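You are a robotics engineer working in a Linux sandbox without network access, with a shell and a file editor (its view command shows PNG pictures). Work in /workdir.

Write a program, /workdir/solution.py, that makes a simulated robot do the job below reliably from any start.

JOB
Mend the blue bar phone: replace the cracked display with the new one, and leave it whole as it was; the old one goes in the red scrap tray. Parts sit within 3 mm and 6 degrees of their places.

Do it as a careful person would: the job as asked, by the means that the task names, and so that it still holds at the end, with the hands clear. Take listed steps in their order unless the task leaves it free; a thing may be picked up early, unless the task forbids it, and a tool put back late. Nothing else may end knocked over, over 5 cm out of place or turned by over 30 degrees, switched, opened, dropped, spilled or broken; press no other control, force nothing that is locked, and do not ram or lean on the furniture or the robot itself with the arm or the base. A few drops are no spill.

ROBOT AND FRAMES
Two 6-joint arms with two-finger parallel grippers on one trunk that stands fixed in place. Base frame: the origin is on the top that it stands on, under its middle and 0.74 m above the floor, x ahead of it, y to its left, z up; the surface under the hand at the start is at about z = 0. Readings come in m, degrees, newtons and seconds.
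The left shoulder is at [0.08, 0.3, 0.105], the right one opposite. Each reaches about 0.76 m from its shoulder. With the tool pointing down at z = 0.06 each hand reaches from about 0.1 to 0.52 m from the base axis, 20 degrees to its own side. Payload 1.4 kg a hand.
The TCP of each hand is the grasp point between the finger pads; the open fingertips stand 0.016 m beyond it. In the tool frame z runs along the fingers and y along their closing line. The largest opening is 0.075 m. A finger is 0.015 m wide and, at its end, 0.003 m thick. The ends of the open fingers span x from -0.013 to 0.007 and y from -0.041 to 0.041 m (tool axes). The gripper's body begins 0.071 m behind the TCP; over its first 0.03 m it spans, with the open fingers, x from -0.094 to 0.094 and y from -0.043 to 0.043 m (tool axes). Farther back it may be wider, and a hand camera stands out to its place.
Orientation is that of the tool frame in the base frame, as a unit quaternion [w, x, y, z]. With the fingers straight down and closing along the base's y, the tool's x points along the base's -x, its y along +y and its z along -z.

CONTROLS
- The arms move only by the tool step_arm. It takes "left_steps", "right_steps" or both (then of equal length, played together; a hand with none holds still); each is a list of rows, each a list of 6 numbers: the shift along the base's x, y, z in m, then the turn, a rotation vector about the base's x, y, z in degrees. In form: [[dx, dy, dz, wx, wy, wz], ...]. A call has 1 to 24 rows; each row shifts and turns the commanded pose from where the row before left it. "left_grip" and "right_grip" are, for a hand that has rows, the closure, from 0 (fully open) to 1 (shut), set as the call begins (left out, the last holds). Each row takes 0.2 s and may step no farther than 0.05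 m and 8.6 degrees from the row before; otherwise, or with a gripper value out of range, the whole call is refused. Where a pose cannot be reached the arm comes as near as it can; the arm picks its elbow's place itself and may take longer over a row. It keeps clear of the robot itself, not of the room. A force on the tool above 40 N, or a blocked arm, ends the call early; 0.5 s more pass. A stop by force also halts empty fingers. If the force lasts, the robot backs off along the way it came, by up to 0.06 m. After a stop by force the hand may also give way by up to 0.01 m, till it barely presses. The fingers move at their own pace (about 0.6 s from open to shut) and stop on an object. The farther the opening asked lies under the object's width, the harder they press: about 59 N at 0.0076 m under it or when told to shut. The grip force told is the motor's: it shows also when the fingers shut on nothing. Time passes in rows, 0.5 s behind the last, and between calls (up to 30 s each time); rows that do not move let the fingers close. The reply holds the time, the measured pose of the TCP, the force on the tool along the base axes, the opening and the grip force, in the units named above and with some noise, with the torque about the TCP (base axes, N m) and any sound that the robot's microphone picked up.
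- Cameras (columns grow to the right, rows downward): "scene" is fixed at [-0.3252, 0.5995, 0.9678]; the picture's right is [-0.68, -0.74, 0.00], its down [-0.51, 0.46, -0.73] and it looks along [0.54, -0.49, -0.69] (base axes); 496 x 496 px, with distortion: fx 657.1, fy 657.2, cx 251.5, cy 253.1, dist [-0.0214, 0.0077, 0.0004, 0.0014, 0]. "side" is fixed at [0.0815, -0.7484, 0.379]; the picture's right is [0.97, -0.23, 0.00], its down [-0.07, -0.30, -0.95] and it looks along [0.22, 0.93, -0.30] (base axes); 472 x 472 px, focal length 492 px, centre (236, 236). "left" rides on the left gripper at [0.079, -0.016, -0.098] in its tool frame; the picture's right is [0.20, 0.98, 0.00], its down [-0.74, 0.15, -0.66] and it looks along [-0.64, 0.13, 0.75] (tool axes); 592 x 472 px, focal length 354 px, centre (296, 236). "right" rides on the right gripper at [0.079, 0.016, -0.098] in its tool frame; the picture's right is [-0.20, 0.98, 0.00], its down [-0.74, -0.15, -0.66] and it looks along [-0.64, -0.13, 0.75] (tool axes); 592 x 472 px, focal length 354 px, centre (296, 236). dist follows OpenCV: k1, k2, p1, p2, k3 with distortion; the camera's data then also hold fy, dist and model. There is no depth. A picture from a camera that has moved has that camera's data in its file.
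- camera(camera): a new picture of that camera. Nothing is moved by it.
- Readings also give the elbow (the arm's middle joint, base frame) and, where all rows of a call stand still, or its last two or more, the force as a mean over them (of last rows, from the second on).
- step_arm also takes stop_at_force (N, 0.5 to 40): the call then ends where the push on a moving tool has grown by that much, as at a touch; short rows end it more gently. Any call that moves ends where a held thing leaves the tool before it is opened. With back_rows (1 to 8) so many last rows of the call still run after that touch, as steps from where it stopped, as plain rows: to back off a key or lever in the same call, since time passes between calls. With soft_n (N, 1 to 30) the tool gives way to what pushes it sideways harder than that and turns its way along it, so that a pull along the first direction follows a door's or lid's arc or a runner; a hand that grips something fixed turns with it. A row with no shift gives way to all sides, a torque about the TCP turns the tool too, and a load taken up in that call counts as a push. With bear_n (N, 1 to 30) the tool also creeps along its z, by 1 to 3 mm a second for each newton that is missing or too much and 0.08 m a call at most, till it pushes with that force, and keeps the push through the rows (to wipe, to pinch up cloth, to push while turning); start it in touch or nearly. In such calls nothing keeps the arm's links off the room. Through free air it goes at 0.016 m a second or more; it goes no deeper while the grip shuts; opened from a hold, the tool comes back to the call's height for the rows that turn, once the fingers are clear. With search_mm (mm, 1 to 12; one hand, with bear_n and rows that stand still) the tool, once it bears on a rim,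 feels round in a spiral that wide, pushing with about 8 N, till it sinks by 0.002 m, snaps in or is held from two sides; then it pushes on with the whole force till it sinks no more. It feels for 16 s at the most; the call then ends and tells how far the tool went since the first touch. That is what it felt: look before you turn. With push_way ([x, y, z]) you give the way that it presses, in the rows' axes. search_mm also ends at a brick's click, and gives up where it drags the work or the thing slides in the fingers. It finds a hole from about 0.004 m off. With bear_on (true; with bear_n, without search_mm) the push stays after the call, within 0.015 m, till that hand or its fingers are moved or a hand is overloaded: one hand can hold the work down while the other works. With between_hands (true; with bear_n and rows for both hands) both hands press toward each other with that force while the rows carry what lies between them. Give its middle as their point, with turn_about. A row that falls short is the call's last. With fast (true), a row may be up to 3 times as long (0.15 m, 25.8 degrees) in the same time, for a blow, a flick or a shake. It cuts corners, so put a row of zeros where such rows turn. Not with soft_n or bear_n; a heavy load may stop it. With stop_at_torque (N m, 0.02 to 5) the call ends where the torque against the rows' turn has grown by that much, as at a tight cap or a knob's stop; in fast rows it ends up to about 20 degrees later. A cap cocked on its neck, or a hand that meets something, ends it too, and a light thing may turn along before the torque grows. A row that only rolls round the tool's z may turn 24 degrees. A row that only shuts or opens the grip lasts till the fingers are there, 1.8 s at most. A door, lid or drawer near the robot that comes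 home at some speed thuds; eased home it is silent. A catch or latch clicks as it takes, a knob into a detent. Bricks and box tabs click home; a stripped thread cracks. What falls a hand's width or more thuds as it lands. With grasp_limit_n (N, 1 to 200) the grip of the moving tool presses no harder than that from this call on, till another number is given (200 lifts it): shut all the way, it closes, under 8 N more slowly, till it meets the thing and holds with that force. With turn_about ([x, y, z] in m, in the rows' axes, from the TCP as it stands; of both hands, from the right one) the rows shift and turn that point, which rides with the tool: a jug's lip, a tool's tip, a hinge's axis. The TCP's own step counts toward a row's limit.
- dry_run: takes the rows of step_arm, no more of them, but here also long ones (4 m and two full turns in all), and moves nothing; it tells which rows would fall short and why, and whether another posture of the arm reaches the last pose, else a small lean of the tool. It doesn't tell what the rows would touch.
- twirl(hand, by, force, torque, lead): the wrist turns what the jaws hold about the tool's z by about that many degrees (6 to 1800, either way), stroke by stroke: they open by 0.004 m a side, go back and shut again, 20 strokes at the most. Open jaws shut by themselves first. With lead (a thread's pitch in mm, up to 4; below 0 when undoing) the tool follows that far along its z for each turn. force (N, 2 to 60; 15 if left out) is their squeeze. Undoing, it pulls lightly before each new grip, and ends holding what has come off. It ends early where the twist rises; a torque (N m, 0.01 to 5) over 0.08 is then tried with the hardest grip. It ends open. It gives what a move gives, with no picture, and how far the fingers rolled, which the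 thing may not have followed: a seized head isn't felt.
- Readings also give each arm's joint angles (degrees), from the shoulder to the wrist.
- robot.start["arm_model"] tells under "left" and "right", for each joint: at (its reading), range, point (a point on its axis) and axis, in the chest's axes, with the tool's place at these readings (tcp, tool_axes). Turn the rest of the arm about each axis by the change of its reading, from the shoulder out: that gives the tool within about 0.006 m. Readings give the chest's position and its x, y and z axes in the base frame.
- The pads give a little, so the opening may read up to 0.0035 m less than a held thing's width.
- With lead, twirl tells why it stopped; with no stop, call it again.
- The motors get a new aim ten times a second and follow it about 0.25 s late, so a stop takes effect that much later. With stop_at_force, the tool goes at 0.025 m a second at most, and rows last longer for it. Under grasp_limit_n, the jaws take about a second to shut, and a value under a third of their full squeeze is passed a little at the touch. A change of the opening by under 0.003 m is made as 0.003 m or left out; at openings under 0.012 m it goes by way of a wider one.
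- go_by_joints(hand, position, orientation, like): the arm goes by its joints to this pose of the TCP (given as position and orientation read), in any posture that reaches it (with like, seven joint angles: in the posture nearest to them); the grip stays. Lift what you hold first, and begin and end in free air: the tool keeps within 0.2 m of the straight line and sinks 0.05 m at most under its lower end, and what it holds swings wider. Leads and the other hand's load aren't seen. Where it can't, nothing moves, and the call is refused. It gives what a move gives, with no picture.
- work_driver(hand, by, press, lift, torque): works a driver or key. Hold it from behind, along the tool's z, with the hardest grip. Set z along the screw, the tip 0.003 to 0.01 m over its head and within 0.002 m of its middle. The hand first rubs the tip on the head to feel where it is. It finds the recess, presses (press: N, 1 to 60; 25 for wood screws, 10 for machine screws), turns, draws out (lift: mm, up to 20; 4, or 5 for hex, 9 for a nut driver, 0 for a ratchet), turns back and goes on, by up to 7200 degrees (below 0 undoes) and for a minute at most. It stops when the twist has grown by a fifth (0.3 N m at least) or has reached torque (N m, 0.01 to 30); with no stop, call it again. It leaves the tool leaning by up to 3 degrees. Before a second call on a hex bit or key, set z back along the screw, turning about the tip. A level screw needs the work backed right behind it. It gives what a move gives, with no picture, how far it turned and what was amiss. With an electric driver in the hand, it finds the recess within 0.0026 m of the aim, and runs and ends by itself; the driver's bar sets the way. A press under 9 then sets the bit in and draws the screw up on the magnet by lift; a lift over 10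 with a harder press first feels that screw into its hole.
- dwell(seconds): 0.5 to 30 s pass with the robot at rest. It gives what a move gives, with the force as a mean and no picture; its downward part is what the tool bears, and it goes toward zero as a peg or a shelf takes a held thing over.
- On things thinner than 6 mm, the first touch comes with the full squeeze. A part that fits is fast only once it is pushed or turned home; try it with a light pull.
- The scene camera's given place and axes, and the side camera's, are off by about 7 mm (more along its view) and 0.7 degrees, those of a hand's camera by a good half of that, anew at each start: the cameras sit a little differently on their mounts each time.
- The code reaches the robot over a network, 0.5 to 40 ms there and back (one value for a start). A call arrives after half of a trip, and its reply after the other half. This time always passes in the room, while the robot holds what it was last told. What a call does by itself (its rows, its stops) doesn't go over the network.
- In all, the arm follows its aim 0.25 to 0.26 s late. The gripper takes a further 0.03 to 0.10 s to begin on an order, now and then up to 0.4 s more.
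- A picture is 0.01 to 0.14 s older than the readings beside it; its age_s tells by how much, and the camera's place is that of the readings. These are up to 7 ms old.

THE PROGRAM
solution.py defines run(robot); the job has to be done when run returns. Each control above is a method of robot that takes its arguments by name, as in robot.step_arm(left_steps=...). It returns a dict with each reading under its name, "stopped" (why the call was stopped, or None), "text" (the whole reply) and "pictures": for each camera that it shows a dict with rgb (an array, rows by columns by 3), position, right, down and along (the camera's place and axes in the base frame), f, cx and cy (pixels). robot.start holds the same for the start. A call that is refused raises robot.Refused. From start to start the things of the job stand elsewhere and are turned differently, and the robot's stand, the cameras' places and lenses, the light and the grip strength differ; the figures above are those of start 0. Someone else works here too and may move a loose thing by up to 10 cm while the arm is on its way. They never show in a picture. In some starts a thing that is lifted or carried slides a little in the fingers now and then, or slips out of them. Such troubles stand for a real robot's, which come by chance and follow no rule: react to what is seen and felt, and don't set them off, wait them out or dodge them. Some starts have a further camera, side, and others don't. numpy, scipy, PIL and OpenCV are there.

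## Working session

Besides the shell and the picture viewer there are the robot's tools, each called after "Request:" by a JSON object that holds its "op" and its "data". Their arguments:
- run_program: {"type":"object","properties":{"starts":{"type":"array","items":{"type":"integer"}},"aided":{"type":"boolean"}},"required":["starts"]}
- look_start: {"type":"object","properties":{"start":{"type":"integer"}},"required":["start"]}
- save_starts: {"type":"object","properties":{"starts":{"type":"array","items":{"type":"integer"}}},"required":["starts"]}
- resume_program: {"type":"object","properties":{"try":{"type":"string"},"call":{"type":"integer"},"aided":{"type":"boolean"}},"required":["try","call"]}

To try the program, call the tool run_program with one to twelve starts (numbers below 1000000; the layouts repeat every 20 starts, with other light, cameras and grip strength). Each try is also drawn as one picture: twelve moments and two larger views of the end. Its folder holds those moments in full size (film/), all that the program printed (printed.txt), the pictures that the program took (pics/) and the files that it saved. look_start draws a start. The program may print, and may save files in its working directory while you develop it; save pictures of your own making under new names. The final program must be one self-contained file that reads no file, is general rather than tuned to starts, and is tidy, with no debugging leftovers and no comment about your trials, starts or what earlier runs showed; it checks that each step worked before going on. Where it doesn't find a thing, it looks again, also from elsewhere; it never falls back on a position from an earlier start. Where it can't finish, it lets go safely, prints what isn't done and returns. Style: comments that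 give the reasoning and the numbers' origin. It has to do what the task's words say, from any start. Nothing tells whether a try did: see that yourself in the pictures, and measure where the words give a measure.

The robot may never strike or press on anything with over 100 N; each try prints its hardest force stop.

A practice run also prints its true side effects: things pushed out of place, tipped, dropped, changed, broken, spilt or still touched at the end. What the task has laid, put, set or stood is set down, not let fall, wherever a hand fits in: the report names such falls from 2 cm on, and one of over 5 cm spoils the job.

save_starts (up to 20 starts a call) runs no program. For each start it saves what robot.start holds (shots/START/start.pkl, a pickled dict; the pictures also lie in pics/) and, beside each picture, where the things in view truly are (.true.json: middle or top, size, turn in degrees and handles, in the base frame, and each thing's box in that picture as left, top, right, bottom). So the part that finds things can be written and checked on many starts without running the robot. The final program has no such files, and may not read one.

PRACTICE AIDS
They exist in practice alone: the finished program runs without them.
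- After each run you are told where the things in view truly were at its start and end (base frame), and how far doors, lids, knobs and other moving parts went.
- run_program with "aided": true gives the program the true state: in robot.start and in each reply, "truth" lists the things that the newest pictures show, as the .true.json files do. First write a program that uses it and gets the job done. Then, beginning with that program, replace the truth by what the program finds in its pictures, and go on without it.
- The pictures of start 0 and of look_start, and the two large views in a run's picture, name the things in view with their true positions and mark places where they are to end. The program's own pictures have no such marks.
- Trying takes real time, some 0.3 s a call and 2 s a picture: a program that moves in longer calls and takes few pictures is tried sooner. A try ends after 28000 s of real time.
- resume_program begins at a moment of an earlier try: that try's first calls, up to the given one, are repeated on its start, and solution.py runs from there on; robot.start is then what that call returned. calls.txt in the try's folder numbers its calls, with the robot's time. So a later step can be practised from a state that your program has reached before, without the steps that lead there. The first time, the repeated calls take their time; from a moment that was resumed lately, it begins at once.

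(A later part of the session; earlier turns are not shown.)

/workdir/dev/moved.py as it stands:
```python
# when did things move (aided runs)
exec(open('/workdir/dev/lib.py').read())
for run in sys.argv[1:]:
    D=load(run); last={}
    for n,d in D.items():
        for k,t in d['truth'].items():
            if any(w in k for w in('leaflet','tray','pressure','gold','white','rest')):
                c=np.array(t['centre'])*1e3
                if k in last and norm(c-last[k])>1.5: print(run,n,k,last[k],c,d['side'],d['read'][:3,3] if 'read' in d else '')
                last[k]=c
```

Request:
{"op": "run_program", "data": {"starts": [100,101,103,105,107,108,109,110,111,112,113,114], "aided": true}}

```text
start 100: the program ran to its end; ended at 418 s after 308 calls; force stops 0; side effects: none; picture: runs/046_start100/film.png
truly, at the start (base frame, m): new display middle [0.388, 0.01, 0.003], turned 46.0 degrees; call key strip middle [0.35, -0.13, 0.026], turned -90.0 degrees; number keypad middle [0.32, -0.13, 0.026], turned -90.0 degrees; rear housing middle [0.356, -0.13, 0.014], turned -90.0 degrees; steel inner frame middle [0.356, -0.13, 0.02], turned -90.0 degrees; blue front cover middle [0.356, -0.13, 0.023], turned -90.0 degrees; cracked display middle [0.38, -0.13, 0.019], turned -90.0 degrees; scrap tray top [0.218, 0.088, 0.004], turned -115.0 degrees; gold phone body middle [0.296, -0.53, 0.004], turned -90.0 degrees; red scrap tray middle [0.218, 0.088, 0.01], turned -115.0 degrees; red pressure plate middle [0.451, -0.57, 0.017], turned 0.0 degrees; screen press leaflet middle [0.619, -0.545, 0.133], turned -90.0 degrees; bar phone leaflet middle [0.617, 0.025, 0.133], turned -89.0 degrees; new white screen middle [0.296, -0.62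, 0.015], turned -90.0 degrees; screen rest middle [0.296, -0.62, 0.007], turned -90.0 degrees
truly, at the end (base frame, m): new display middle [0.381, -0.13, 0.019], turned -90.0 degrees; call key strip middle [0.35, -0.13, 0.026], turned -90.0 degrees; number keypad middle [0.32, -0.13, 0.026], turned -90.0 degrees; rear housing middle [0.356, -0.13, 0.014], turned -90.0 degrees; steel inner frame middle [0.356, -0.13, 0.02], turned -90.0 degrees; blue front cover middle [0.356, -0.13, 0.023], turned -90.0 degrees; cracked display middle [0.22, 0.089, 0.007], turned -25.0 degrees; scrap tray top [0.218, 0.088, 0.004], turned -115.0 degrees; gold phone body middle [0.296, -0.53, 0.004], turned -90.0 degrees; new white screen middle [0.296, -0.62, 0.015], turned -90.0 degrees; screen rest middle [0.296, -0.62, 0.007], turned -90.0 degrees; red scrap tray middle [0.218, 0.088, 0.01], turned -115.0 degrees; red pressure plate middle [0.451, -0.57, 0.017], turned 0.0 degrees; screen press leaflet middle [0.619, -0.545, 0.133], turned -90.0 degrees
done
calls 308 pics 62 clock 418 cpu 47 real 777

start 101: the program ran to its end; ended at 536 s after 492 calls; force stops 0; side effects: none; picture: runs/046_start101/film.png
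truly, at the start (base frame, m): new display middle [0.304, 0.087, 0.003], turned 87.0 degrees; call key strip middle [0.35, -0.08, 0.026], turned -90.0 degrees; number keypad middle [0.32, -0.08, 0.026], turned -90.0 degrees; rear housing middle [0.356, -0.08, 0.014], turned -90.0 degrees; steel inner frame middle [0.356, -0.08, 0.02], turned -90.0 degrees; blue front cover middle [0.356, -0.08, 0.023], turned -90.0 degrees; cracked display middle [0.38, -0.08, 0.019], turned -90.0 degrees; scrap tray top [0.235, 0.214, 0.004], turned -122.0 degrees; red scrap tray middle [0.235, 0.214, 0.01], turned -122.0 degrees; gold phone body middle [0.296, -0.48, 0.004], turned -90.0 degrees; red pressure plate middle [0.451, -0.52, 0.017], turned 0.0 degrees; screen press leaflet middle [0.619, -0.495, 0.133], turned -90.0 degrees; bar phone leaflet middle [0.619, -0.019, 0.133], turned -91.0 degrees
truly, at the end (base frame, m): new display middle [0.381, -0.08, 0.019], turned -90.0 degrees; call key strip middle [0.35, -0.08, 0.026], turned -90.0 degrees; number keypad middle [0.32, -0.08, 0.026], turned -90.0 degrees; rear housing middle [0.356, -0.08, 0.014], turned -90.0 degrees; steel inner frame middle [0.356, -0.08, 0.02], turned -90.0 degrees; blue front cover middle [0.356, -0.08, 0.023], turned -90.0 degrees; cracked display middle [0.238, 0.213, 0.007], turned -32.0 degrees; scrap tray top [0.235, 0.214, 0.004], turned -122.0 degrees; gold phone body middle [0.296, -0.48, 0.004], turned -90.0 degrees; new white screen middle [0.296, -0.57, 0.015], turned -90.0 degrees; screen rest middle [0.296, -0.57, 0.007], turned -90.0 degrees; red scrap tray middle [0.235, 0.214, 0.01], turned -122.0 degrees; red pressure plate middle [0.451, -0.52, 0.017], turned 0.0 degrees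; screen press leaflet middle [0.619, -0.495, 0.133], turned -90.0 degrees
done
calls 492 pics 76 clock 536 cpu 56 real 1010

start 103: the program ran to its end; ended at 498 s after 413 calls; force stops 0; side effects: none; picture: runs/046_start103/film.png
truly, at the start (base frame, m): new display middle [0.35, -0.199, 0.003], turned 95.0 degrees; call key strip middle [0.35, -0.08, 0.026], turned -90.0 degrees; number keypad middle [0.32, -0.08, 0.026], turned -90.0 degrees; rear housing middle [0.356, -0.08, 0.014], turned -90.0 degrees; steel inner frame middle [0.356, -0.08, 0.02], turned -90.0 degrees; blue front cover middle [0.356, -0.08, 0.023], turned -90.0 degrees; cracked display middle [0.38, -0.08, 0.019], turned -90.0 degrees; scrap tray top [0.231, 0.332, 0.004], turned -65.0 degrees; red scrap tray middle [0.231, 0.332, 0.01], turned -65.0 degrees; gold phone body middle [0.296, -0.48, 0.004], turned -90.0 degrees; red pressure plate middle [0.451, -0.52, 0.017], turned 0.0 degrees; bar phone leaflet middle [0.581, 0.095, 0.133], turned -89.0 degrees; screen press leaflet middle [0.619, -0.495, 0.133], turned -90.0 degrees; new white screen middle [0.296, -0.57, 0.015], turned -90.0 degrees; screen rest middle [0.296, -0.57, 0.007], turned -90.0 degrees
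truly, at the end (base frame, m): new display middle [0.38, -0.08, 0.019], turned -90.0 degrees; call key strip middle [0.35, -0.08, 0.026], turned -90.0 degrees; number keypad middle [0.321, -0.08, 0.026], turned -90.0 degrees; rear housing middle [0.356, -0.08, 0.014], turned -90.0 degrees; blue front cover middle [0.356, -0.08, 0.023], turned -90.0 degrees; cracked display middle [0.233, 0.332, 0.007], turned -5.0 degrees; scrap tray top [0.231, 0.332, 0.004], turned -65.0 degrees; red scrap tray middle [0.231, 0.332, 0.01], turned -65.0 degrees; gold phone body middle [0.296, -0.48, 0.004], turned -90.0 degrees; new white screen middle [0.296, -0.57, 0.015], turned -90.0 degrees; screen rest middle [0.296, -0.57, 0.007], turned -90.0 degrees; red pressure plate middle [0.451, -0.52, 0.017], turned 0.0 degrees; screen press leaflet middle [0.619, -0.495, 0.133], turned -90.0 degrees
done
calls 413 pics 71 clock 498 cpu 52 real 923

start 105: the program ran to its end; ended at 526 s after 420 calls; force stops 0; side effects: none; picture: runs/046_start105/film.png
truly, at the start (base frame, m): new display middle [0.081, 0.061, 0.003], turned 125.0 degrees; call key strip middle [0.25, -0.08, 0.026], turned -90.0 degrees; number keypad middle [0.22, -0.08, 0.026], turned -90.0 degrees; rear housing middle [0.256, -0.08, 0.014], turned -90.0 degrees; steel inner frame middle [0.256, -0.08, 0.02], turned -90.0 degrees; blue front cover middle [0.256, -0.08, 0.023], turned -90.0 degrees; cracked display middle [0.28, -0.08, 0.019], turned -90.0 degrees; scrap tray top [0.263, 0.144, 0.004], turned -118.0 degrees; red scrap tray middle [0.263, 0.144, 0.01], turned -118.0 degrees; gold phone body middle [0.196, -0.48, 0.004], turned -90.0 degrees; red pressure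 plate middle [0.351, -0.52, 0.017], turned 0.0 degrees; screen press leaflet middle [0.519, -0.495, 0.133], turned -90.0 degrees; new white screen middle [0.196, -0.57, 0.015], turned -90.0 degrees; screen rest middle [0.196, -0.57, 0.007], turned -90.0 degrees; bar phone leaflet middle [0.483, -0.025, 0.133], turned -97.0 degrees
truly, at the end (base frame, m): new display middle [0.28, -0.08, 0.019], turned -90.0 degrees; call key strip middle [0.25, -0.08, 0.026], turned -90.0 degrees; number keypad middle [0.22, -0.08, 0.026], turned -90.0 degrees; rear housing middle [0.256, -0.08, 0.014], turned -90.0 degrees; steel inner frame middle [0.256, -0.08, 0.02], turned -90.0 degrees; blue front cover middle [0.256, -0.08, 0.023], turned -90.0 degrees; cracked display middle [0.265, 0.144, 0.007], turned -27.0 degrees; scrap tray top [0.263, 0.144, 0.004], turned -118.0 degrees; gold phone body middle [0.196, -0.48, 0.004], turned -90.0 degrees; new white screen middle [0.196, -0.57, 0.015], turned -90.0 degrees; screen rest middle [0.196, -0.57, 0.007], turned -90.0 degrees; red pressure plate middle [0.351, -0.52, 0.017], turned 0.0 degrees; red scrap tray middle [0.263, 0.144, 0.01], turned -118.0 degrees; screen press leaflet middle [0.519, -0.495, 0.133], turned -90.0 degrees
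again: the fingers missed the cracked display
done
calls 420 pics 72 clock 526 cpu 59 real 975

start 107: the program ran to its end; ended at 423 s after 330 calls; force stops 0; side effects: none; picture: runs/046_start107/film.png
truly, at the start (base frame, m): new display middle [0.257, 0.337, 0.003], turned -13.0 degrees; call key strip middle [0.25, 0.12, 0.026], turned -90.0 degrees; number keypad middle [0.22, 0.12, 0.026], turned -90.0 degrees; rear housing middle [0.256, 0.12, 0.014], turned -90.0 degrees; steel inner frame middle [0.256, 0.12, 0.02], turned -90.0 degrees; blue front cover middle [0.256, 0.12, 0.023], turned -90.0 degrees; cracked display middle [0.28, 0.12, 0.019], turned -90.0 degrees; scrap tray top [0.077, 0.494, 0.004], turned -85.0 degrees; screen press leaflet middle [0.519, -0.295, 0.133], turned -90.0 degrees; bar phone leaflet middle [0.495, 0.365, 0.133], turned -88.0 degrees; red pressure plate middle [0.351, -0.32, 0.017], turned 0.0 degrees; gold phone body middle [0.196, -0.28, 0.004], turned -90.0 degrees; new white screen middle [0.196, -0.37, 0.015], turned -90.0 degrees; screen rest middle [0.196, -0.37, 0.007], turned -90.0 degrees; red scrap tray middle [0.077, 0.494, 0.01], turned -85.0 degrees
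truly, at the end (base frame, m): new display middle [0.28, 0.12, 0.019], turned -90.0 degrees; earpiece middle [0.308, 0.119, 0.025], turned -91.0 degrees; call key strip middle [0.25, 0.12, 0.026], turned -91.0 degrees; number keypad middle [0.22, 0.12, 0.026], turned -91.0 degrees; rear housing middle [0.256, 0.12, 0.014], turned -90.0 degrees; steel inner frame middle [0.256, 0.12, 0.02], turned -91.0 degrees; blue front cover middle [0.256, 0.12, 0.023], turned -90.0 degrees; cracked display middle [0.081, 0.494, 0.007], turned -25.0 degrees; scrap tray top [0.08, 0.493, 0.004], turned -85.0 degrees; new white screen middle [0.196, -0.37, 0.015], turned -90.0 degrees; screen rest middle [0.196, -0.37, 0.007], turned -90.0 degrees; red scrap tray middle [0.08, 0.493, 0.01], turned -85.0 degrees; gold phone body middle [0.196, -0.28, 0.004], turned -90.0 degrees; red pressure plate middle [0.351, -0.32, 0.017], turned 0.0 degrees; bar phone leaflet middle [0.495, 0.365, 0.133], turned -88.0 degrees; screen press leaflet middle [0.519, -0.295, 0.133], turned -90.0 degrees
done
calls 330 pics 64 clock 423 cpu 45 real 782

start 108: the program ran to its end; ended at 513 s after 416 calls; force stops 0; side effects: none; picture: runs/046_start108/film.png
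truly, at the start (base frame, m): new display middle [0.119, -0.04, 0.003], turned 45.0 degrees; call key strip middle [0.35, -0.13, 0.026], turned -90.0 degrees; number keypad middle [0.32, -0.13, 0.026], turned -90.0 degrees; rear housing middle [0.356, -0.13, 0.014], turned -90.0 degrees; steel inner frame middle [0.356, -0.13, 0.02], turned -90.0 degrees; blue front cover middle [0.356, -0.13, 0.023], turned -90.0 degrees; cracked display middle [0.38, -0.13, 0.019], turned -90.0 degrees; red scrap tray middle [0.294, 0.152, 0.01], turned 103.0 degrees; gold phone body middle [0.296, -0.53, 0.004], turned -90.0 degrees; red pressure plate middle [0.451, -0.57, 0.017], turned 0.0 degrees; bar phone leaflet middle [0.565, -0.038, 0.133], turned -98.0 degrees; screen press leaflet middle [0.619, -0.545, 0.133], turned -90.0 degrees; new white screen middle [0.296, -0.62, 0.015], turned -90.0 degrees; screen rest middle [0.296, -0.62, 0.007], turned -90.0 degrees
truly, at the end (base frame, m): new display middle [0.38, -0.13, 0.019], turned -90.0 degrees; earpiece middle [0.408, -0.13, 0.025], turned -89.0 degrees; call key strip middle [0.35, -0.13, 0.026], turned -90.0 degrees; number keypad middle [0.321, -0.13, 0.026], turned -90.0 degrees; rear housing middle [0.356, -0.13, 0.014], turned -90.0 degrees; steel inner frame middle [0.356, -0.13, 0.02], turned -90.0 degrees; blue front cover middle [0.356, -0.13, 0.023], turned -90.0 degrees; cracked display middle [0.295, 0.154, 0.007], turned -17.0 degrees; scrap tray top [0.294, 0.152, 0.004], turned 103.0 degrees; gold phone body middle [0.296, -0.53, 0.004], turned -90.0 degrees; new white screen middle [0.296, -0.62, 0.015], turned -90.0 degrees; screen rest middle [0.296, -0.62, 0.007], turned -90.0 degrees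; red scrap tray middle [0.294, 0.152, 0.01], turned 103.0 degrees; red pressure plate middle [0.451, -0.57, 0.017], turned 0.0 degrees; screen press leaflet middle [0.619, -0.545, 0.133], turned -90.0 degrees
done
calls 416 pics 68 clock 513 cpu 60 real 943

start 109: the program ran to its end; ended at 630 s after 489 calls; force stops 0; side effects: none; picture: runs/046_start109/film.png
truly, at the start (base frame, m): new display middle [0.339, -0.029, 0.003], turned 176.0 degrees; call key strip middle [0.25, -0.13, 0.026], turned -90.0 degrees; number keypad middle [0.22, -0.13, 0.026], turned -90.0 degrees; rear housing middle [0.256, -0.13, 0.014], turned -90.0 degrees; steel inner frame middle [0.256, -0.13, 0.02], turned -90.0 degrees; blue front cover middle [0.256, -0.13, 0.023], turned -90.0 degrees; cracked display middle [0.28, -0.13, 0.019], turned -90.0 degrees; scrap tray top [0.244, 0.258, 0.004], turned -72.0 degrees; red scrap tray middle [0.244, 0.258, 0.01], turned -72.0 degrees; screen press leaflet middle [0.519, -0.545, 0.133], turned -90.0 degrees; red pressure plate middle [0.351, -0.57, 0.017], turned 0.0 degrees; bar phone leaflet middle [0.52, 0.015, 0.133], turned -90.0 degrees; gold phone body middle [0.196, -0.53, 0.004], turned -90.0 degrees; new white screen middle [0.196, -0.62, 0.015], turned -90.0 degrees; screen rest middle [0.196, -0.62, 0.007], turned -90.0 degrees
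truly, at the end (base frame, m): new display middle [0.28, -0.13, 0.019], turned -90.0 degrees; call key strip middle [0.25, -0.13, 0.026], turned -90.0 degrees; number keypad middle [0.22, -0.13, 0.026], turned -90.0 degrees; rear housing middle [0.256, -0.13, 0.014], turned -90.0 degrees; steel inner frame middle [0.256, -0.13, 0.02], turned -90.0 degrees; blue front cover middle [0.256, -0.13, 0.023], turned -90.0 degrees; cracked display middle [0.246, 0.263, 0.007], turned 79.0 degrees; scrap tray top [0.245, 0.262, 0.004], turned -72.0 degrees; red scrap tray middle [0.245, 0.262, 0.01], turned -72.0 degrees; gold phone body middle [0.196, -0.53, 0.004], turned -90.0 degrees; new white screen middle [0.196, -0.62, 0.015], turned -90.0 degrees; screen rest middle [0.196, -0.62, 0.007], turned -90.0 degrees; red pressure plate middle [0.351, -0.57, 0.017], turned 0.0 degrees; screen press leaflet middle [0.519, -0.545, 0.133], turned -90.0 degrees
again: the right arm: stopped in row 9 (right hand): the held thing left the 
again: the new display is not where it was
again: the fingers cannot get round the new display
done
calls 489 pics 90 clock 630 cpu 65 real 1073

start 110: the program ran to its end; ended at 719 s after 470 calls; force stops 0; side effects: none; picture: runs/046_start110/film.png
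truly, at the start (base frame, m): new display middle [0.232, 0.112, 0.003], turned 120.0 degrees; call key strip middle [0.25, -0.08, 0.026], turned -90.0 degrees; number keypad middle [0.22, -0.08, 0.026], turned -90.0 degrees; rear housing middle [0.256, -0.08, 0.014], turned -90.0 degrees; steel inner frame middle [0.256, -0.08, 0.02], turned -90.0 degrees; blue front cover middle [0.256, -0.08, 0.023], turned -90.0 degrees; cracked display middle [0.28, -0.08, 0.019], turned -90.0 degrees; scrap tray top [0.273, 0.243, 0.004], turned -92.0 degrees; bar phone leaflet middle [0.482, 0.157, 0.133], turned -100.0 degrees; red scrap tray middle [0.273, 0.243, 0.01], turned -92.0 degrees; screen press leaflet middle [0.519, -0.495, 0.133], turned -90.0 degrees; red pressure plate middle [0.351, -0.52, 0.017], turned 0.0 degrees; gold phone body middle [0.196, -0.48, 0.004], turned -90.0 degrees; new white screen middle [0.196, -0.57, 0.015], turned -90.0 degrees; screen rest middle [0.196, -0.57, 0.007], turned -90.0 degrees
truly, at the end (base frame, m): new display middle [0.28, -0.08, 0.019], turned -90.0 degrees; earpiece middle [0.308, -0.079, 0.025], turned -90.0 degrees; call key strip middle [0.249, -0.08, 0.026], turned -90.0 degrees; number keypad middle [0.22, -0.08, 0.026], turned -89.0 degrees; rear housing middle [0.256, -0.08, 0.014], turned -90.0 degrees; steel inner frame middle [0.256, -0.08, 0.02], turned -90.0 degrees; blue front cover middle [0.256, -0.08, 0.023], turned -90.0 degrees; cracked display middle [0.277, 0.245, 0.007], turned -151.0 degrees; scrap tray top [0.278, 0.244, 0.004], turned -90.0 degrees; gold phone body middle [0.196, -0.48, 0.004], turned -90.0 degrees; red scrap tray middle [0.278, 0.244, 0.01], turned -90.0 degrees; new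 white screen middle [0.196, -0.57, 0.015], turned -90.0 degrees; screen rest middle [0.196, -0.57, 0.007], turned -90.0 degrees; red pressure plate middle [0.351, -0.52, 0.017], turned 0.0 degrees; screen press leaflet middle [0.519, -0.495, 0.133], turned -90.0 degrees; bar phone leaflet middle [0.482, 0.157, 0.133], turned -100.0 degrees
again: the right arm: stopped in row 15 (right hand): the held thing left the
again: the fingers missed the cracked display
done
calls 470 pics 88 clock 719 cpu 105 real 1191

start 111: the program ran to its end; ended at 547 s after 424 calls; force stops 0; side effects: none; picture: runs/046_start111/film.png
truly, at the start (base frame, m): new display middle [0.429, 0.086, 0.003], turned -145.0 degrees; call key strip middle [0.35, -0.13, 0.026], turned -90.0 degrees; number keypad middle [0.32, -0.13, 0.026], turned -90.0 degrees; rear housing middle [0.356, -0.13, 0.014], turned -90.0 degrees; steel inner frame middle [0.356, -0.13, 0.02], turned -90.0 degrees; blue front cover middle [0.356, -0.13, 0.023], turned -90.0 degrees; cracked display middle [0.38, -0.13, 0.019], turned -90.0 degrees; scrap tray top [0.317, 0.128, 0.004], turned -76.0 degrees; red scrap tray middle [0.317, 0.128, 0.01], turned -76.0 degrees; gold phone body middle [0.296, -0.53, 0.004], turned -90.0 degrees; red pressure plate middle [0.451, -0.57, 0.017], turned 0.0 degrees; bar phone leaflet middle [0.588, 0.037, 0.133], turned -88.0 degrees; screen press leaflet middle [0.619, -0.545, 0.133], turned -90.0 degrees; new white screen middle [0.296, -0.62, 0.015], turned -90.0 degrees; screen rest middle [0.296, -0.62, 0.007], turned -90.0 degrees
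truly, at the end (base frame, m): new display middle [0.38, -0.13, 0.019], turned -90.0 degrees; call key strip middle [0.35, -0.13, 0.026], turned -90.0 degrees; number keypad middle [0.32, -0.13, 0.026], turned -90.0 degrees; rear housing middle [0.356, -0.13, 0.014], turned -90.0 degrees; steel inner frame middle [0.356, -0.13, 0.02], turned -90.0 degrees; blue front cover middle [0.356, -0.13, 0.023], turned -90.0 degrees; cracked display middle [0.323, 0.121, 0.007], turned -106.0 degrees; scrap tray top [0.318, 0.129, 0.004], turned -76.0 degrees; gold phone body middle [0.296, -0.53, 0.004], turned -90.0 degrees; new white screen middle [0.296, -0.62, 0.015], turned -90.0 degrees; screen rest middle [0.296, -0.62, 0.007], turned -90.0 degrees; red scrap tray middle [0.318, 0.129, 0.01], turned -76.0 degrees; red pressure plate middle [0.451, -0.57, 0.017], turned 0.0 degrees; screen press leaflet middle [0.619, -0.545, 0.133], turned -90.0 degrees
again: something is in the way of the cracked display
again: the right arm is at the end of its reach
done
calls 424 pics 75 clock 547 cpu 55 real 945

start 112: the program ran to its end; ended at 438 s after 303 calls; force stops 0; side effects: none; picture: runs/046_start112/film.png
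truly, at the start (base frame, m): new display middle [0.127, -0.015, 0.003], turned -168.0 degrees; call key strip middle [0.35, -0.08, 0.026], turned -90.0 degrees; number keypad middle [0.32, -0.08, 0.026], turned -90.0 degrees; rear housing middle [0.356, -0.08, 0.014], turned -90.0 degrees; steel inner frame middle [0.356, -0.08, 0.02], turned -90.0 degrees; blue front cover middle [0.356, -0.08, 0.023], turned -90.0 degrees; cracked display middle [0.38, -0.08, 0.019], turned -90.0 degrees; scrap tray top [0.271, 0.056, 0.004], turned 148.0 degrees; bar phone leaflet middle [0.566, 0.181, 0.133], turned -93.0 degrees; gold phone body middle [0.296, -0.48, 0.004], turned -90.0 degrees; red pressure plate middle [0.451, -0.52, 0.017], turned 0.0 degrees; red scrap tray middle [0.271, 0.056, 0.01], turned 148.0 degrees; screen press leaflet middle [0.619, -0.495, 0.133], turned -90.0 degrees; new white screen middle [0.296, -0.57, 0.015], turned -90.0 degrees; screen rest middle [0.296, -0.57, 0.007], turned -90.0 degrees
truly, at the end (base frame, m): new display middle [0.381, -0.08, 0.019], turned -90.0 degrees; earpiece middle [0.408, -0.08, 0.025], turned -90.0 degrees; call key strip middle [0.35, -0.08, 0.026], turned -90.0 degrees; number keypad middle [0.321, -0.08, 0.026], turned -90.0 degrees; rear housing middle [0.356, -0.08, 0.014], turned -90.0 degrees; steel inner frame middle [0.356, -0.08, 0.02], turned -90.0 degrees; blue front cover middle [0.356, -0.08, 0.022], turned -90.0 degrees; cracked display middle [0.273, 0.056, 0.007], turned -32.0 degrees; scrap tray top [0.271, 0.056, 0.004], turned 148.0 degrees; gold phone body middle [0.296, -0.48, 0.004], turned -90.0 degrees; new white screen middle [0.296, -0.57, 0.015], turned -90.0 degrees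; screen rest middle [0.296, -0.57, 0.007], turned -90.0 degrees; red pressure plate middle [0.451, -0.52, 0.017], turned 0.0 degrees; red scrap tray middle [0.271, 0.056, 0.01], turned 148.0 degrees; bar phone leaflet middle [0.566, 0.181, 0.133], turned -93.0 degrees; screen press leaflet middle [0.619, -0.495, 0.133], turned -90.0 degrees
again: the tray has moved
done
calls 303 pics 62 clock 438 cpu 40 real 795

start 113: the program ran to its end; ended at 480 s after 445 calls; force stops 0; side effects: none; picture: runs/046_start113/film.png
truly, at the start (base frame, m): new display middle [0.303, -0.039, 0.003], turned -69.0 degrees; call key strip middle [0.3, -0.13, 0.026], turned -90.0 degrees; number keypad middle [0.27, -0.13, 0.026], turned -90.0 degrees; rear housing middle [0.306, -0.13, 0.014], turned -90.0 degrees; steel inner frame middle [0.306, -0.13, 0.02], turned -90.0 degrees; blue front cover middle [0.306, -0.13, 0.023], turned -90.0 degrees; cracked display middle [0.33, -0.13, 0.019], turned -90.0 degrees; scrap tray top [0.163, 0.239, 0.004], turned -87.0 degrees; bar phone leaflet middle [0.526, -0.099, 0.133], turned -94.0 degrees; red scrap tray middle [0.163, 0.239, 0.01], turned -87.0 degrees; red pressure plate middle [0.401, -0.57, 0.017], turned 0.0 degrees; screen press leaflet middle [0.569, -0.545, 0.133], turned -90.0 degrees; gold phone body middle [0.246, -0.53, 0.004], turned -90.0 degrees; new white screen middle [0.246, -0.62, 0.015], turned -90.0 degrees; screen rest middle [0.246, -0.62, 0.007], turned -90.0 degrees
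truly, at the end (base frame, m): new display middle [0.331, -0.13, 0.019], turned -90.0 degrees; call key strip middle [0.3, -0.13, 0.026], turned -90.0 degrees; number keypad middle [0.271, -0.13, 0.026], turned -90.0 degrees; rear housing middle [0.306, -0.13, 0.014], turned -90.0 degrees; steel inner frame middle [0.306, -0.13, 0.02], turned -90.0 degrees; blue front cover middle [0.306, -0.13, 0.023], turned -90.0 degrees; cracked display middle [0.162, 0.228, 0.007], turned 2.0 degrees; scrap tray top [0.163, 0.239, 0.004], turned -87.0 degrees; gold phone body middle [0.246, -0.53, 0.004], turned -90.0 degrees; red scrap tray middle [0.163, 0.239, 0.01], turned -87.0 degrees; new white screen middle [0.246, -0.62, 0.015], turned -90.0 degrees; screen rest middle [0.246, -0.62, 0.007], turned -90.0 degrees; red pressure plate middle [0.401, -0.57, 0.017], turned 0.0 degrees; screen press leaflet middle [0.569, -0.545, 0.133], turned -90.0 degrees; bar phone leaflet middle [0.526, -0.099, 0.133], turned -94.0 degrees
done
calls 445 pics 68 clock 480 cpu 63 real 903

start 114: the program ran to its end; ended at 510 s after 391 calls; force stops 0; side effects: none; picture: runs/046_start114/film.png
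truly, at the start (base frame, m): new display middle [0.392, 0.096, 0.003], turned -177.0 degrees; call key strip middle [0.35, -0.08, 0.026], turned -90.0 degrees; number keypad middle [0.32, -0.08, 0.026], turned -90.0 degrees; rear housing middle [0.356, -0.08, 0.014], turned -90.0 degrees; steel inner frame middle [0.356, -0.08, 0.02], turned -90.0 degrees; blue front cover middle [0.356, -0.08, 0.023], turned -90.0 degrees; cracked display middle [0.38, -0.08, 0.019], turned -90.0 degrees; scrap tray top [0.283, 0.151, 0.004], turned 66.0 degrees; red scrap tray middle [0.283, 0.151, 0.01], turned 66.0 degrees; gold phone body middle [0.296, -0.48, 0.004], turned -90.0 degrees; red pressure plate middle [0.451, -0.52, 0.017], turned 0.0 degrees; bar phone leaflet middle [0.579, 0.085, 0.133], turned -99.0 degrees; screen press leaflet middle [0.619, -0.495, 0.133], turned -90.0 degrees; new white screen middle [0.296, -0.57, 0.015], turned -90.0 degrees; screen rest middle [0.296, -0.57, 0.007], turned -90.0 degrees
truly, at the end (base frame, m): new display middle [0.38, -0.08, 0.019], turned -90.0 degrees; earpiece middle [0.408, -0.08, 0.025], turned -90.0 degrees; call key strip middle [0.35, -0.08, 0.026], turned -90.0 degrees; number keypad middle [0.32, -0.08, 0.026], turned -89.0 degrees; rear housing middle [0.356, -0.08, 0.014], turned -90.0 degrees; steel inner frame middle [0.356, -0.08, 0.02], turned -90.0 degrees; blue front cover middle [0.356, -0.08, 0.022], turned -90.0 degrees; cracked display middle [0.28, 0.158, 0.007], turned -25.0 degrees; scrap tray top [0.279, 0.155, 0.004], turned 66.0 degrees; gold phone body middle [0.296, -0.48, 0.004], turned -90.0 degrees; new white screen middle [0.296, -0.57, 0.015], turned -90.0 degrees; screen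 rest middle [0.296, -0.57, 0.007], turned -90.0 degrees; red scrap tray middle [0.279, 0.155, 0.01], turned 66.0 degrees; red pressure plate middle [0.451, -0.52, 0.017], turned 0.0 degrees; screen press leaflet middle [0.619, -0.495, 0.133], turned -90.0 degrees
again: something is in the way of the cracked display
done
calls 391 pics 70 clock 510 cpu 51 real 954
```

```bash
cd /workdir/dev; python moved.py 046_start1{00,01,03,05,07,08,09,10,11,12,13,14} | cut -c1-110; for s in 111 114; do L=../runs/046_start$s/log.txt; a=$(grep -n 'lay .*cracked' $L | head -1 | cut -d: -f1); b=$(grep -n 'pick .*new disp' $L | head -1 | cut -d: -f1); echo == $s; sed -n "$((a-1)),${b}p" $L | grep -v 'nudge\|reaches\|would\|relax' | cut -c1-175; done
```

```text
046_start107 36 red scrap tray [ 77. 494.  10.] [ 80. 493.  10.] left [ 86.9 467.5  72.4]
046_start109 48 red scrap tray [244. 258.  10.] [245. 262.  10.] left [235.6 259.8  72. ]
046_start109 53 bar phone leaflet [520.  15. 133.] [527.  18. 133.] right [385.2   4.6  42.1]
046_start109 54 bar phone leaflet [527.  18. 133.] [529.  18. 133.] right [382.8   8.7  35.6]
046_start110 51 red scrap tray [273. 243.  10.] [278. 244.  10.] left [249.5 248.6  73.2]
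046_start111 39 red scrap tray [316. 129.  10.] [318. 129.  10.] right [310.8 127.1  49.2]
046_start114 37 red scrap tray [283. 151.  10.] [280. 155.  10.] right [272.8 173.5  45.5]
== 111
 152   240    plan right grasp(-2 0 19.3 y-0 t9.9) -> tray (319 122 4.0 y45 t0.0) spare 7
 152   240 lay  right cracked display tray (319 122 4.0 y45 t0.0)
 152   240    skim [23 23 24 24 25 25 26 26 11 11 11 24 24 24 24 24 24 24 24 13 13 13 14 14 14 17 34 34 34 34 34 34]
 154   250    route strayed 4.0 [-2.4 -1.2 -3.0 -0.9 0.1 0.1]
 155   250    #37 see cracked ok 1.00/0.00/1 in hand [-1.3 -0.1 -19.1 -0.2 10.4 0.5]
 155   250    #37 see tray ok 0.98/0.65/2 (314 126 0.0 y-79 t0.0) derr [2.0 -0.9 -2.3 -0.7 -1.3 -0.1] true(317 128 0 y14 t0)
 158   253    touch_down lag 12.4 f [-2.1 -2.7 1.7] miss [1.7 0.2 14.4 -0.0 -0.5 -0.1]
 158   253 MISHAP something is in the way of the cracked display
 159   253    plan right grasp(-2 0 19.1 y-0 t10.4) -> tray (314 126 4.0 y71 t0.0) spare 7
 159   253 lay  right cracked display tray (314 126 4.0 y71 t0.0)
 159   253    skim [26 26 26 26 26]
 160   255    route strayed 2.2 [1.4 -1.2 -1.2 -0.5 -0.1 -0.5]
 161   255    #38 see cracked ok 0.99/0.00/1 in hand [-0.8 -0.2 -19.0 -1.3 2.6 0.7]
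 161   255    #38 see tray ok 0.95/0.77/29 (310 129 0.0 y-79 t0.0) derr [1.7 0.9 -2.3 0.6 -1.3 -0.0] true(316 129 0 y14 t0)
 162   257    !! None ["right hand out of reach, approached as far as the arm can: row 2 (row 2: the arm can't take that pose from this posture; short by 0.005 m and 3.0 degre
 163   258    !! None ['right hand out of reach, approached as far as the arm can: row 1 (row 1: joint 4 at its end (1 is at the shoulder); short by 0.005 m and 4.0 degrees)']
 163   258 MISHAP the right arm is at the end of its reach
 164   258    plan right grasp(-0 -0 19.0 y-1 t2.9) -> tray (312 117 4.0 y-19 t0.0) spare 7
 164   258 lay  right cracked display tray (312 117 4.0 y-19 t0.0)
 164   258    skim [31 32 32 31 30 26 15 14 14 13 13 12 12 12 11 11 10 10 11 12 29 28 28 27 27 26]
 167   268    skim [27 27 27]
 168   269    route strayed 2.6 [0.8 -0.8 -2.3 -0.3 0.6 -0.3]
 169   269    #39 see cracked ok 1.00/0.00/1 in hand [-0.7 -0.2 -19.1 -1.4 2.4 0.6]
 169   269    #39 see tray ok 0.93/0.83/29 (318 128 0.0 y-79 t0.0) derr [0.4 -0.1 -0.8 -0.0 -0.2 -0.0] true(318 129 0 y14 t0)
 175   275    touch_down lag 4.9 f [0.5 2.1 2.1] miss [1.6 0.7 0.9 0.2 -0.3 -0.0]
 177   278    grip [48.0] -> 48.0 at (324 119 23.7 y-20 t2.9)
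 178   280    lift [15.3 6.0] f [-4.1 -4.2 -0.1] lag 1.1 at (324 118 39.4 y-20 t3.0) w 48.0
 180   281    #40 see tray ok 0.98/0.00/1 (322 126 0.0 y-79 t0.0) derr [-0.4 0.5 -0.3 0.1 -0.1 0.1] true(318 129 0 y14 t0)
 180   281    #40 see cracked ok 0.99/0.00/1 (323 116 4.0 y-19 t0.0) derr [-1.6 -0.4 -0.5 -0.6 1.1 0.2] true(323 121 4 y-16 t0)
 196   281    plan left grasp(-0 0 19.0 y0 t0.0) -> table (250 38 0.0 y-53 t0.0) spare 7
 196   281 pick  left new display (-0 0 19.0 y0 t0.0)
== 114
 146   227    plan right grasp(-1 -0 18.7 y-0 t10.6) -> tray (287 130 4.0 y63 t0.0) spare 7
 146   227 lay  right cracked display tray (287 130 4.0 y63 t0.0)
 146   227    skim [23 24 24 25 25 26 26 26 23 24 24 24 24 24 24 24 24 24 24 24 12 13 20 33 33 33 34 33 33 33 33]
 148   235    route strayed 1.3 [-0.9 -0.9 -0.3 0.0 -0.2 0.2]
 149   235    #36 see cracked ok 0.97/0.00/1 in hand [-2.2 -0.0 -18.5 -0.3 10.6 0.2]
 149   235    #36 see tray ok 0.86/0.80/29 (272 152 0.0 y64 t0.0) derr [1.2 -2.9 -0.8 -2.3 -1.2 -0.1] true(283 151 0 y156 t0)
 151   238    touch_down lag 13.8 f [3.1 4.5 1.3] miss [4.4 -1.0 17.8 1.0 -0.3 -0.2]
 151   238 MISHAP something is in the way of the cracked display
 152   238    plan right grasp(-1 -0 18.6 y-0 t10.6) -> tray (272 152 4.0 y64 t0.0) spare 7
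 152   238 lay  right cracked display tray (272 152 4.0 y64 t0.0)
 152   238    skim [27 26]
 153   240    route strayed 3.6 [-0.8 -2.4 -2.6 -0.2 0.3 -0.0]
 154   240    #37 see cracked ok 0.97/0.00/1 in hand [-2.3 -0.1 -18.2 -0.7 11.4 0.4]
 154   240    #37 see tray ok 0.97/0.00/4 (268 156 0.0 y64 t0.0) derr [1.4 0.2 -3.1 0.6 -1.3 -0.1] true(280 155 0 y156 t0)
 161   246    touch_down lag 7.3 f [2.2 4.6 2.9] miss [-1.7 1.0 1.3 -0.1 0.1 0.0]
 163   249    grip [48.0] -> 48.0 at (266 156 22.5 y64 t11.4)
 164   250    lift [15.3 6.0] f [-0.1 -2.3 0.1] lag 1.1 at (266 156 39.0 y64 t11.7) w 48.0
 166   251    #38 see tray ok 1.00/0.00/1 (268 157 0.0 y64 t0.0) derr [-0.2 1.0 0.1 0.8 0.1 0.0] true(279 155 0 y156 t0)
 166   251    #38 see cracked ok 0.99/0.00/1 (267 155 4.0 y64 t0.0) derr [-0.5 -0.8 -0.5 -0.9 0.1 0.1] true(280 158 4 y65 t0)
 184   251    plan left grasp(-0 0 19.0 y0 t0.0) -> table (271 32 0.0 y-29 t0.0) spare 7
 184   251 pick  left new display (-0 0 19.0 y0 t0.0)
```

```bash
cd /workdir/dev; ls; wc -l src/*.py; cat build.sh
```

```text
arm.py
b1.pkl
b1.py
b2.pkl
b2.py
ba.py
base.py
build.sh
crop.py
dv.py
e1.py
e2.py
e3.py
e4.py
e5.py
ed.py
h1.py
h2.py
h3.pkl
h3.py
k1.py
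l1.py
lay.py
lib.py
mkexp.py
mont.py
moved.py
moved2.py
r1.py
rim.sh
s1.py
show.py
src
src_026
src_027
src_037
src_041
src_043
src_045
sum.sh
t1.py
t10.py
t11.py
t12.py
t13.py
t14.py
t15.py
t16.py
t17.py
t18.py
t19.py
t2.pkl
t2.py
t20.py
t21.py
t22.py
t23.py
t24.py
t25.py
t26.py
t27.py
t28.py
t29.py
t2s.py
t3.py
t30.py
t4.py
t41.py
t42.py
t43.py
t44.py
t45.py
t46.py
t47.py
t48.py
t49.py
t5.py
t50.py
t51.py
t6.py
t7.py
t8.py
t9.py
util.py
v41.py
v47.py
vis.py
x1.py
  129 src/a_geom.py
  140 src/b_models.py
  142 src/c_vision.py
  214 src/d_arm.py
  473 src/e_bench.py
  482 src/f_job.py
  162 src/z_debug.py
 1742 total
#!/bin/sh
cd /workdir/dev/src
cat a_geom.py b_models.py c_vision.py d_arm.py e_bench.py f_job.py > /workdir/solution.py
[ "$1" = debug ] && cat z_debug.py >> /workdir/solution.py
python3 -m py_compile /workdir/solution.py && wc -l /workdir/solution.py
```

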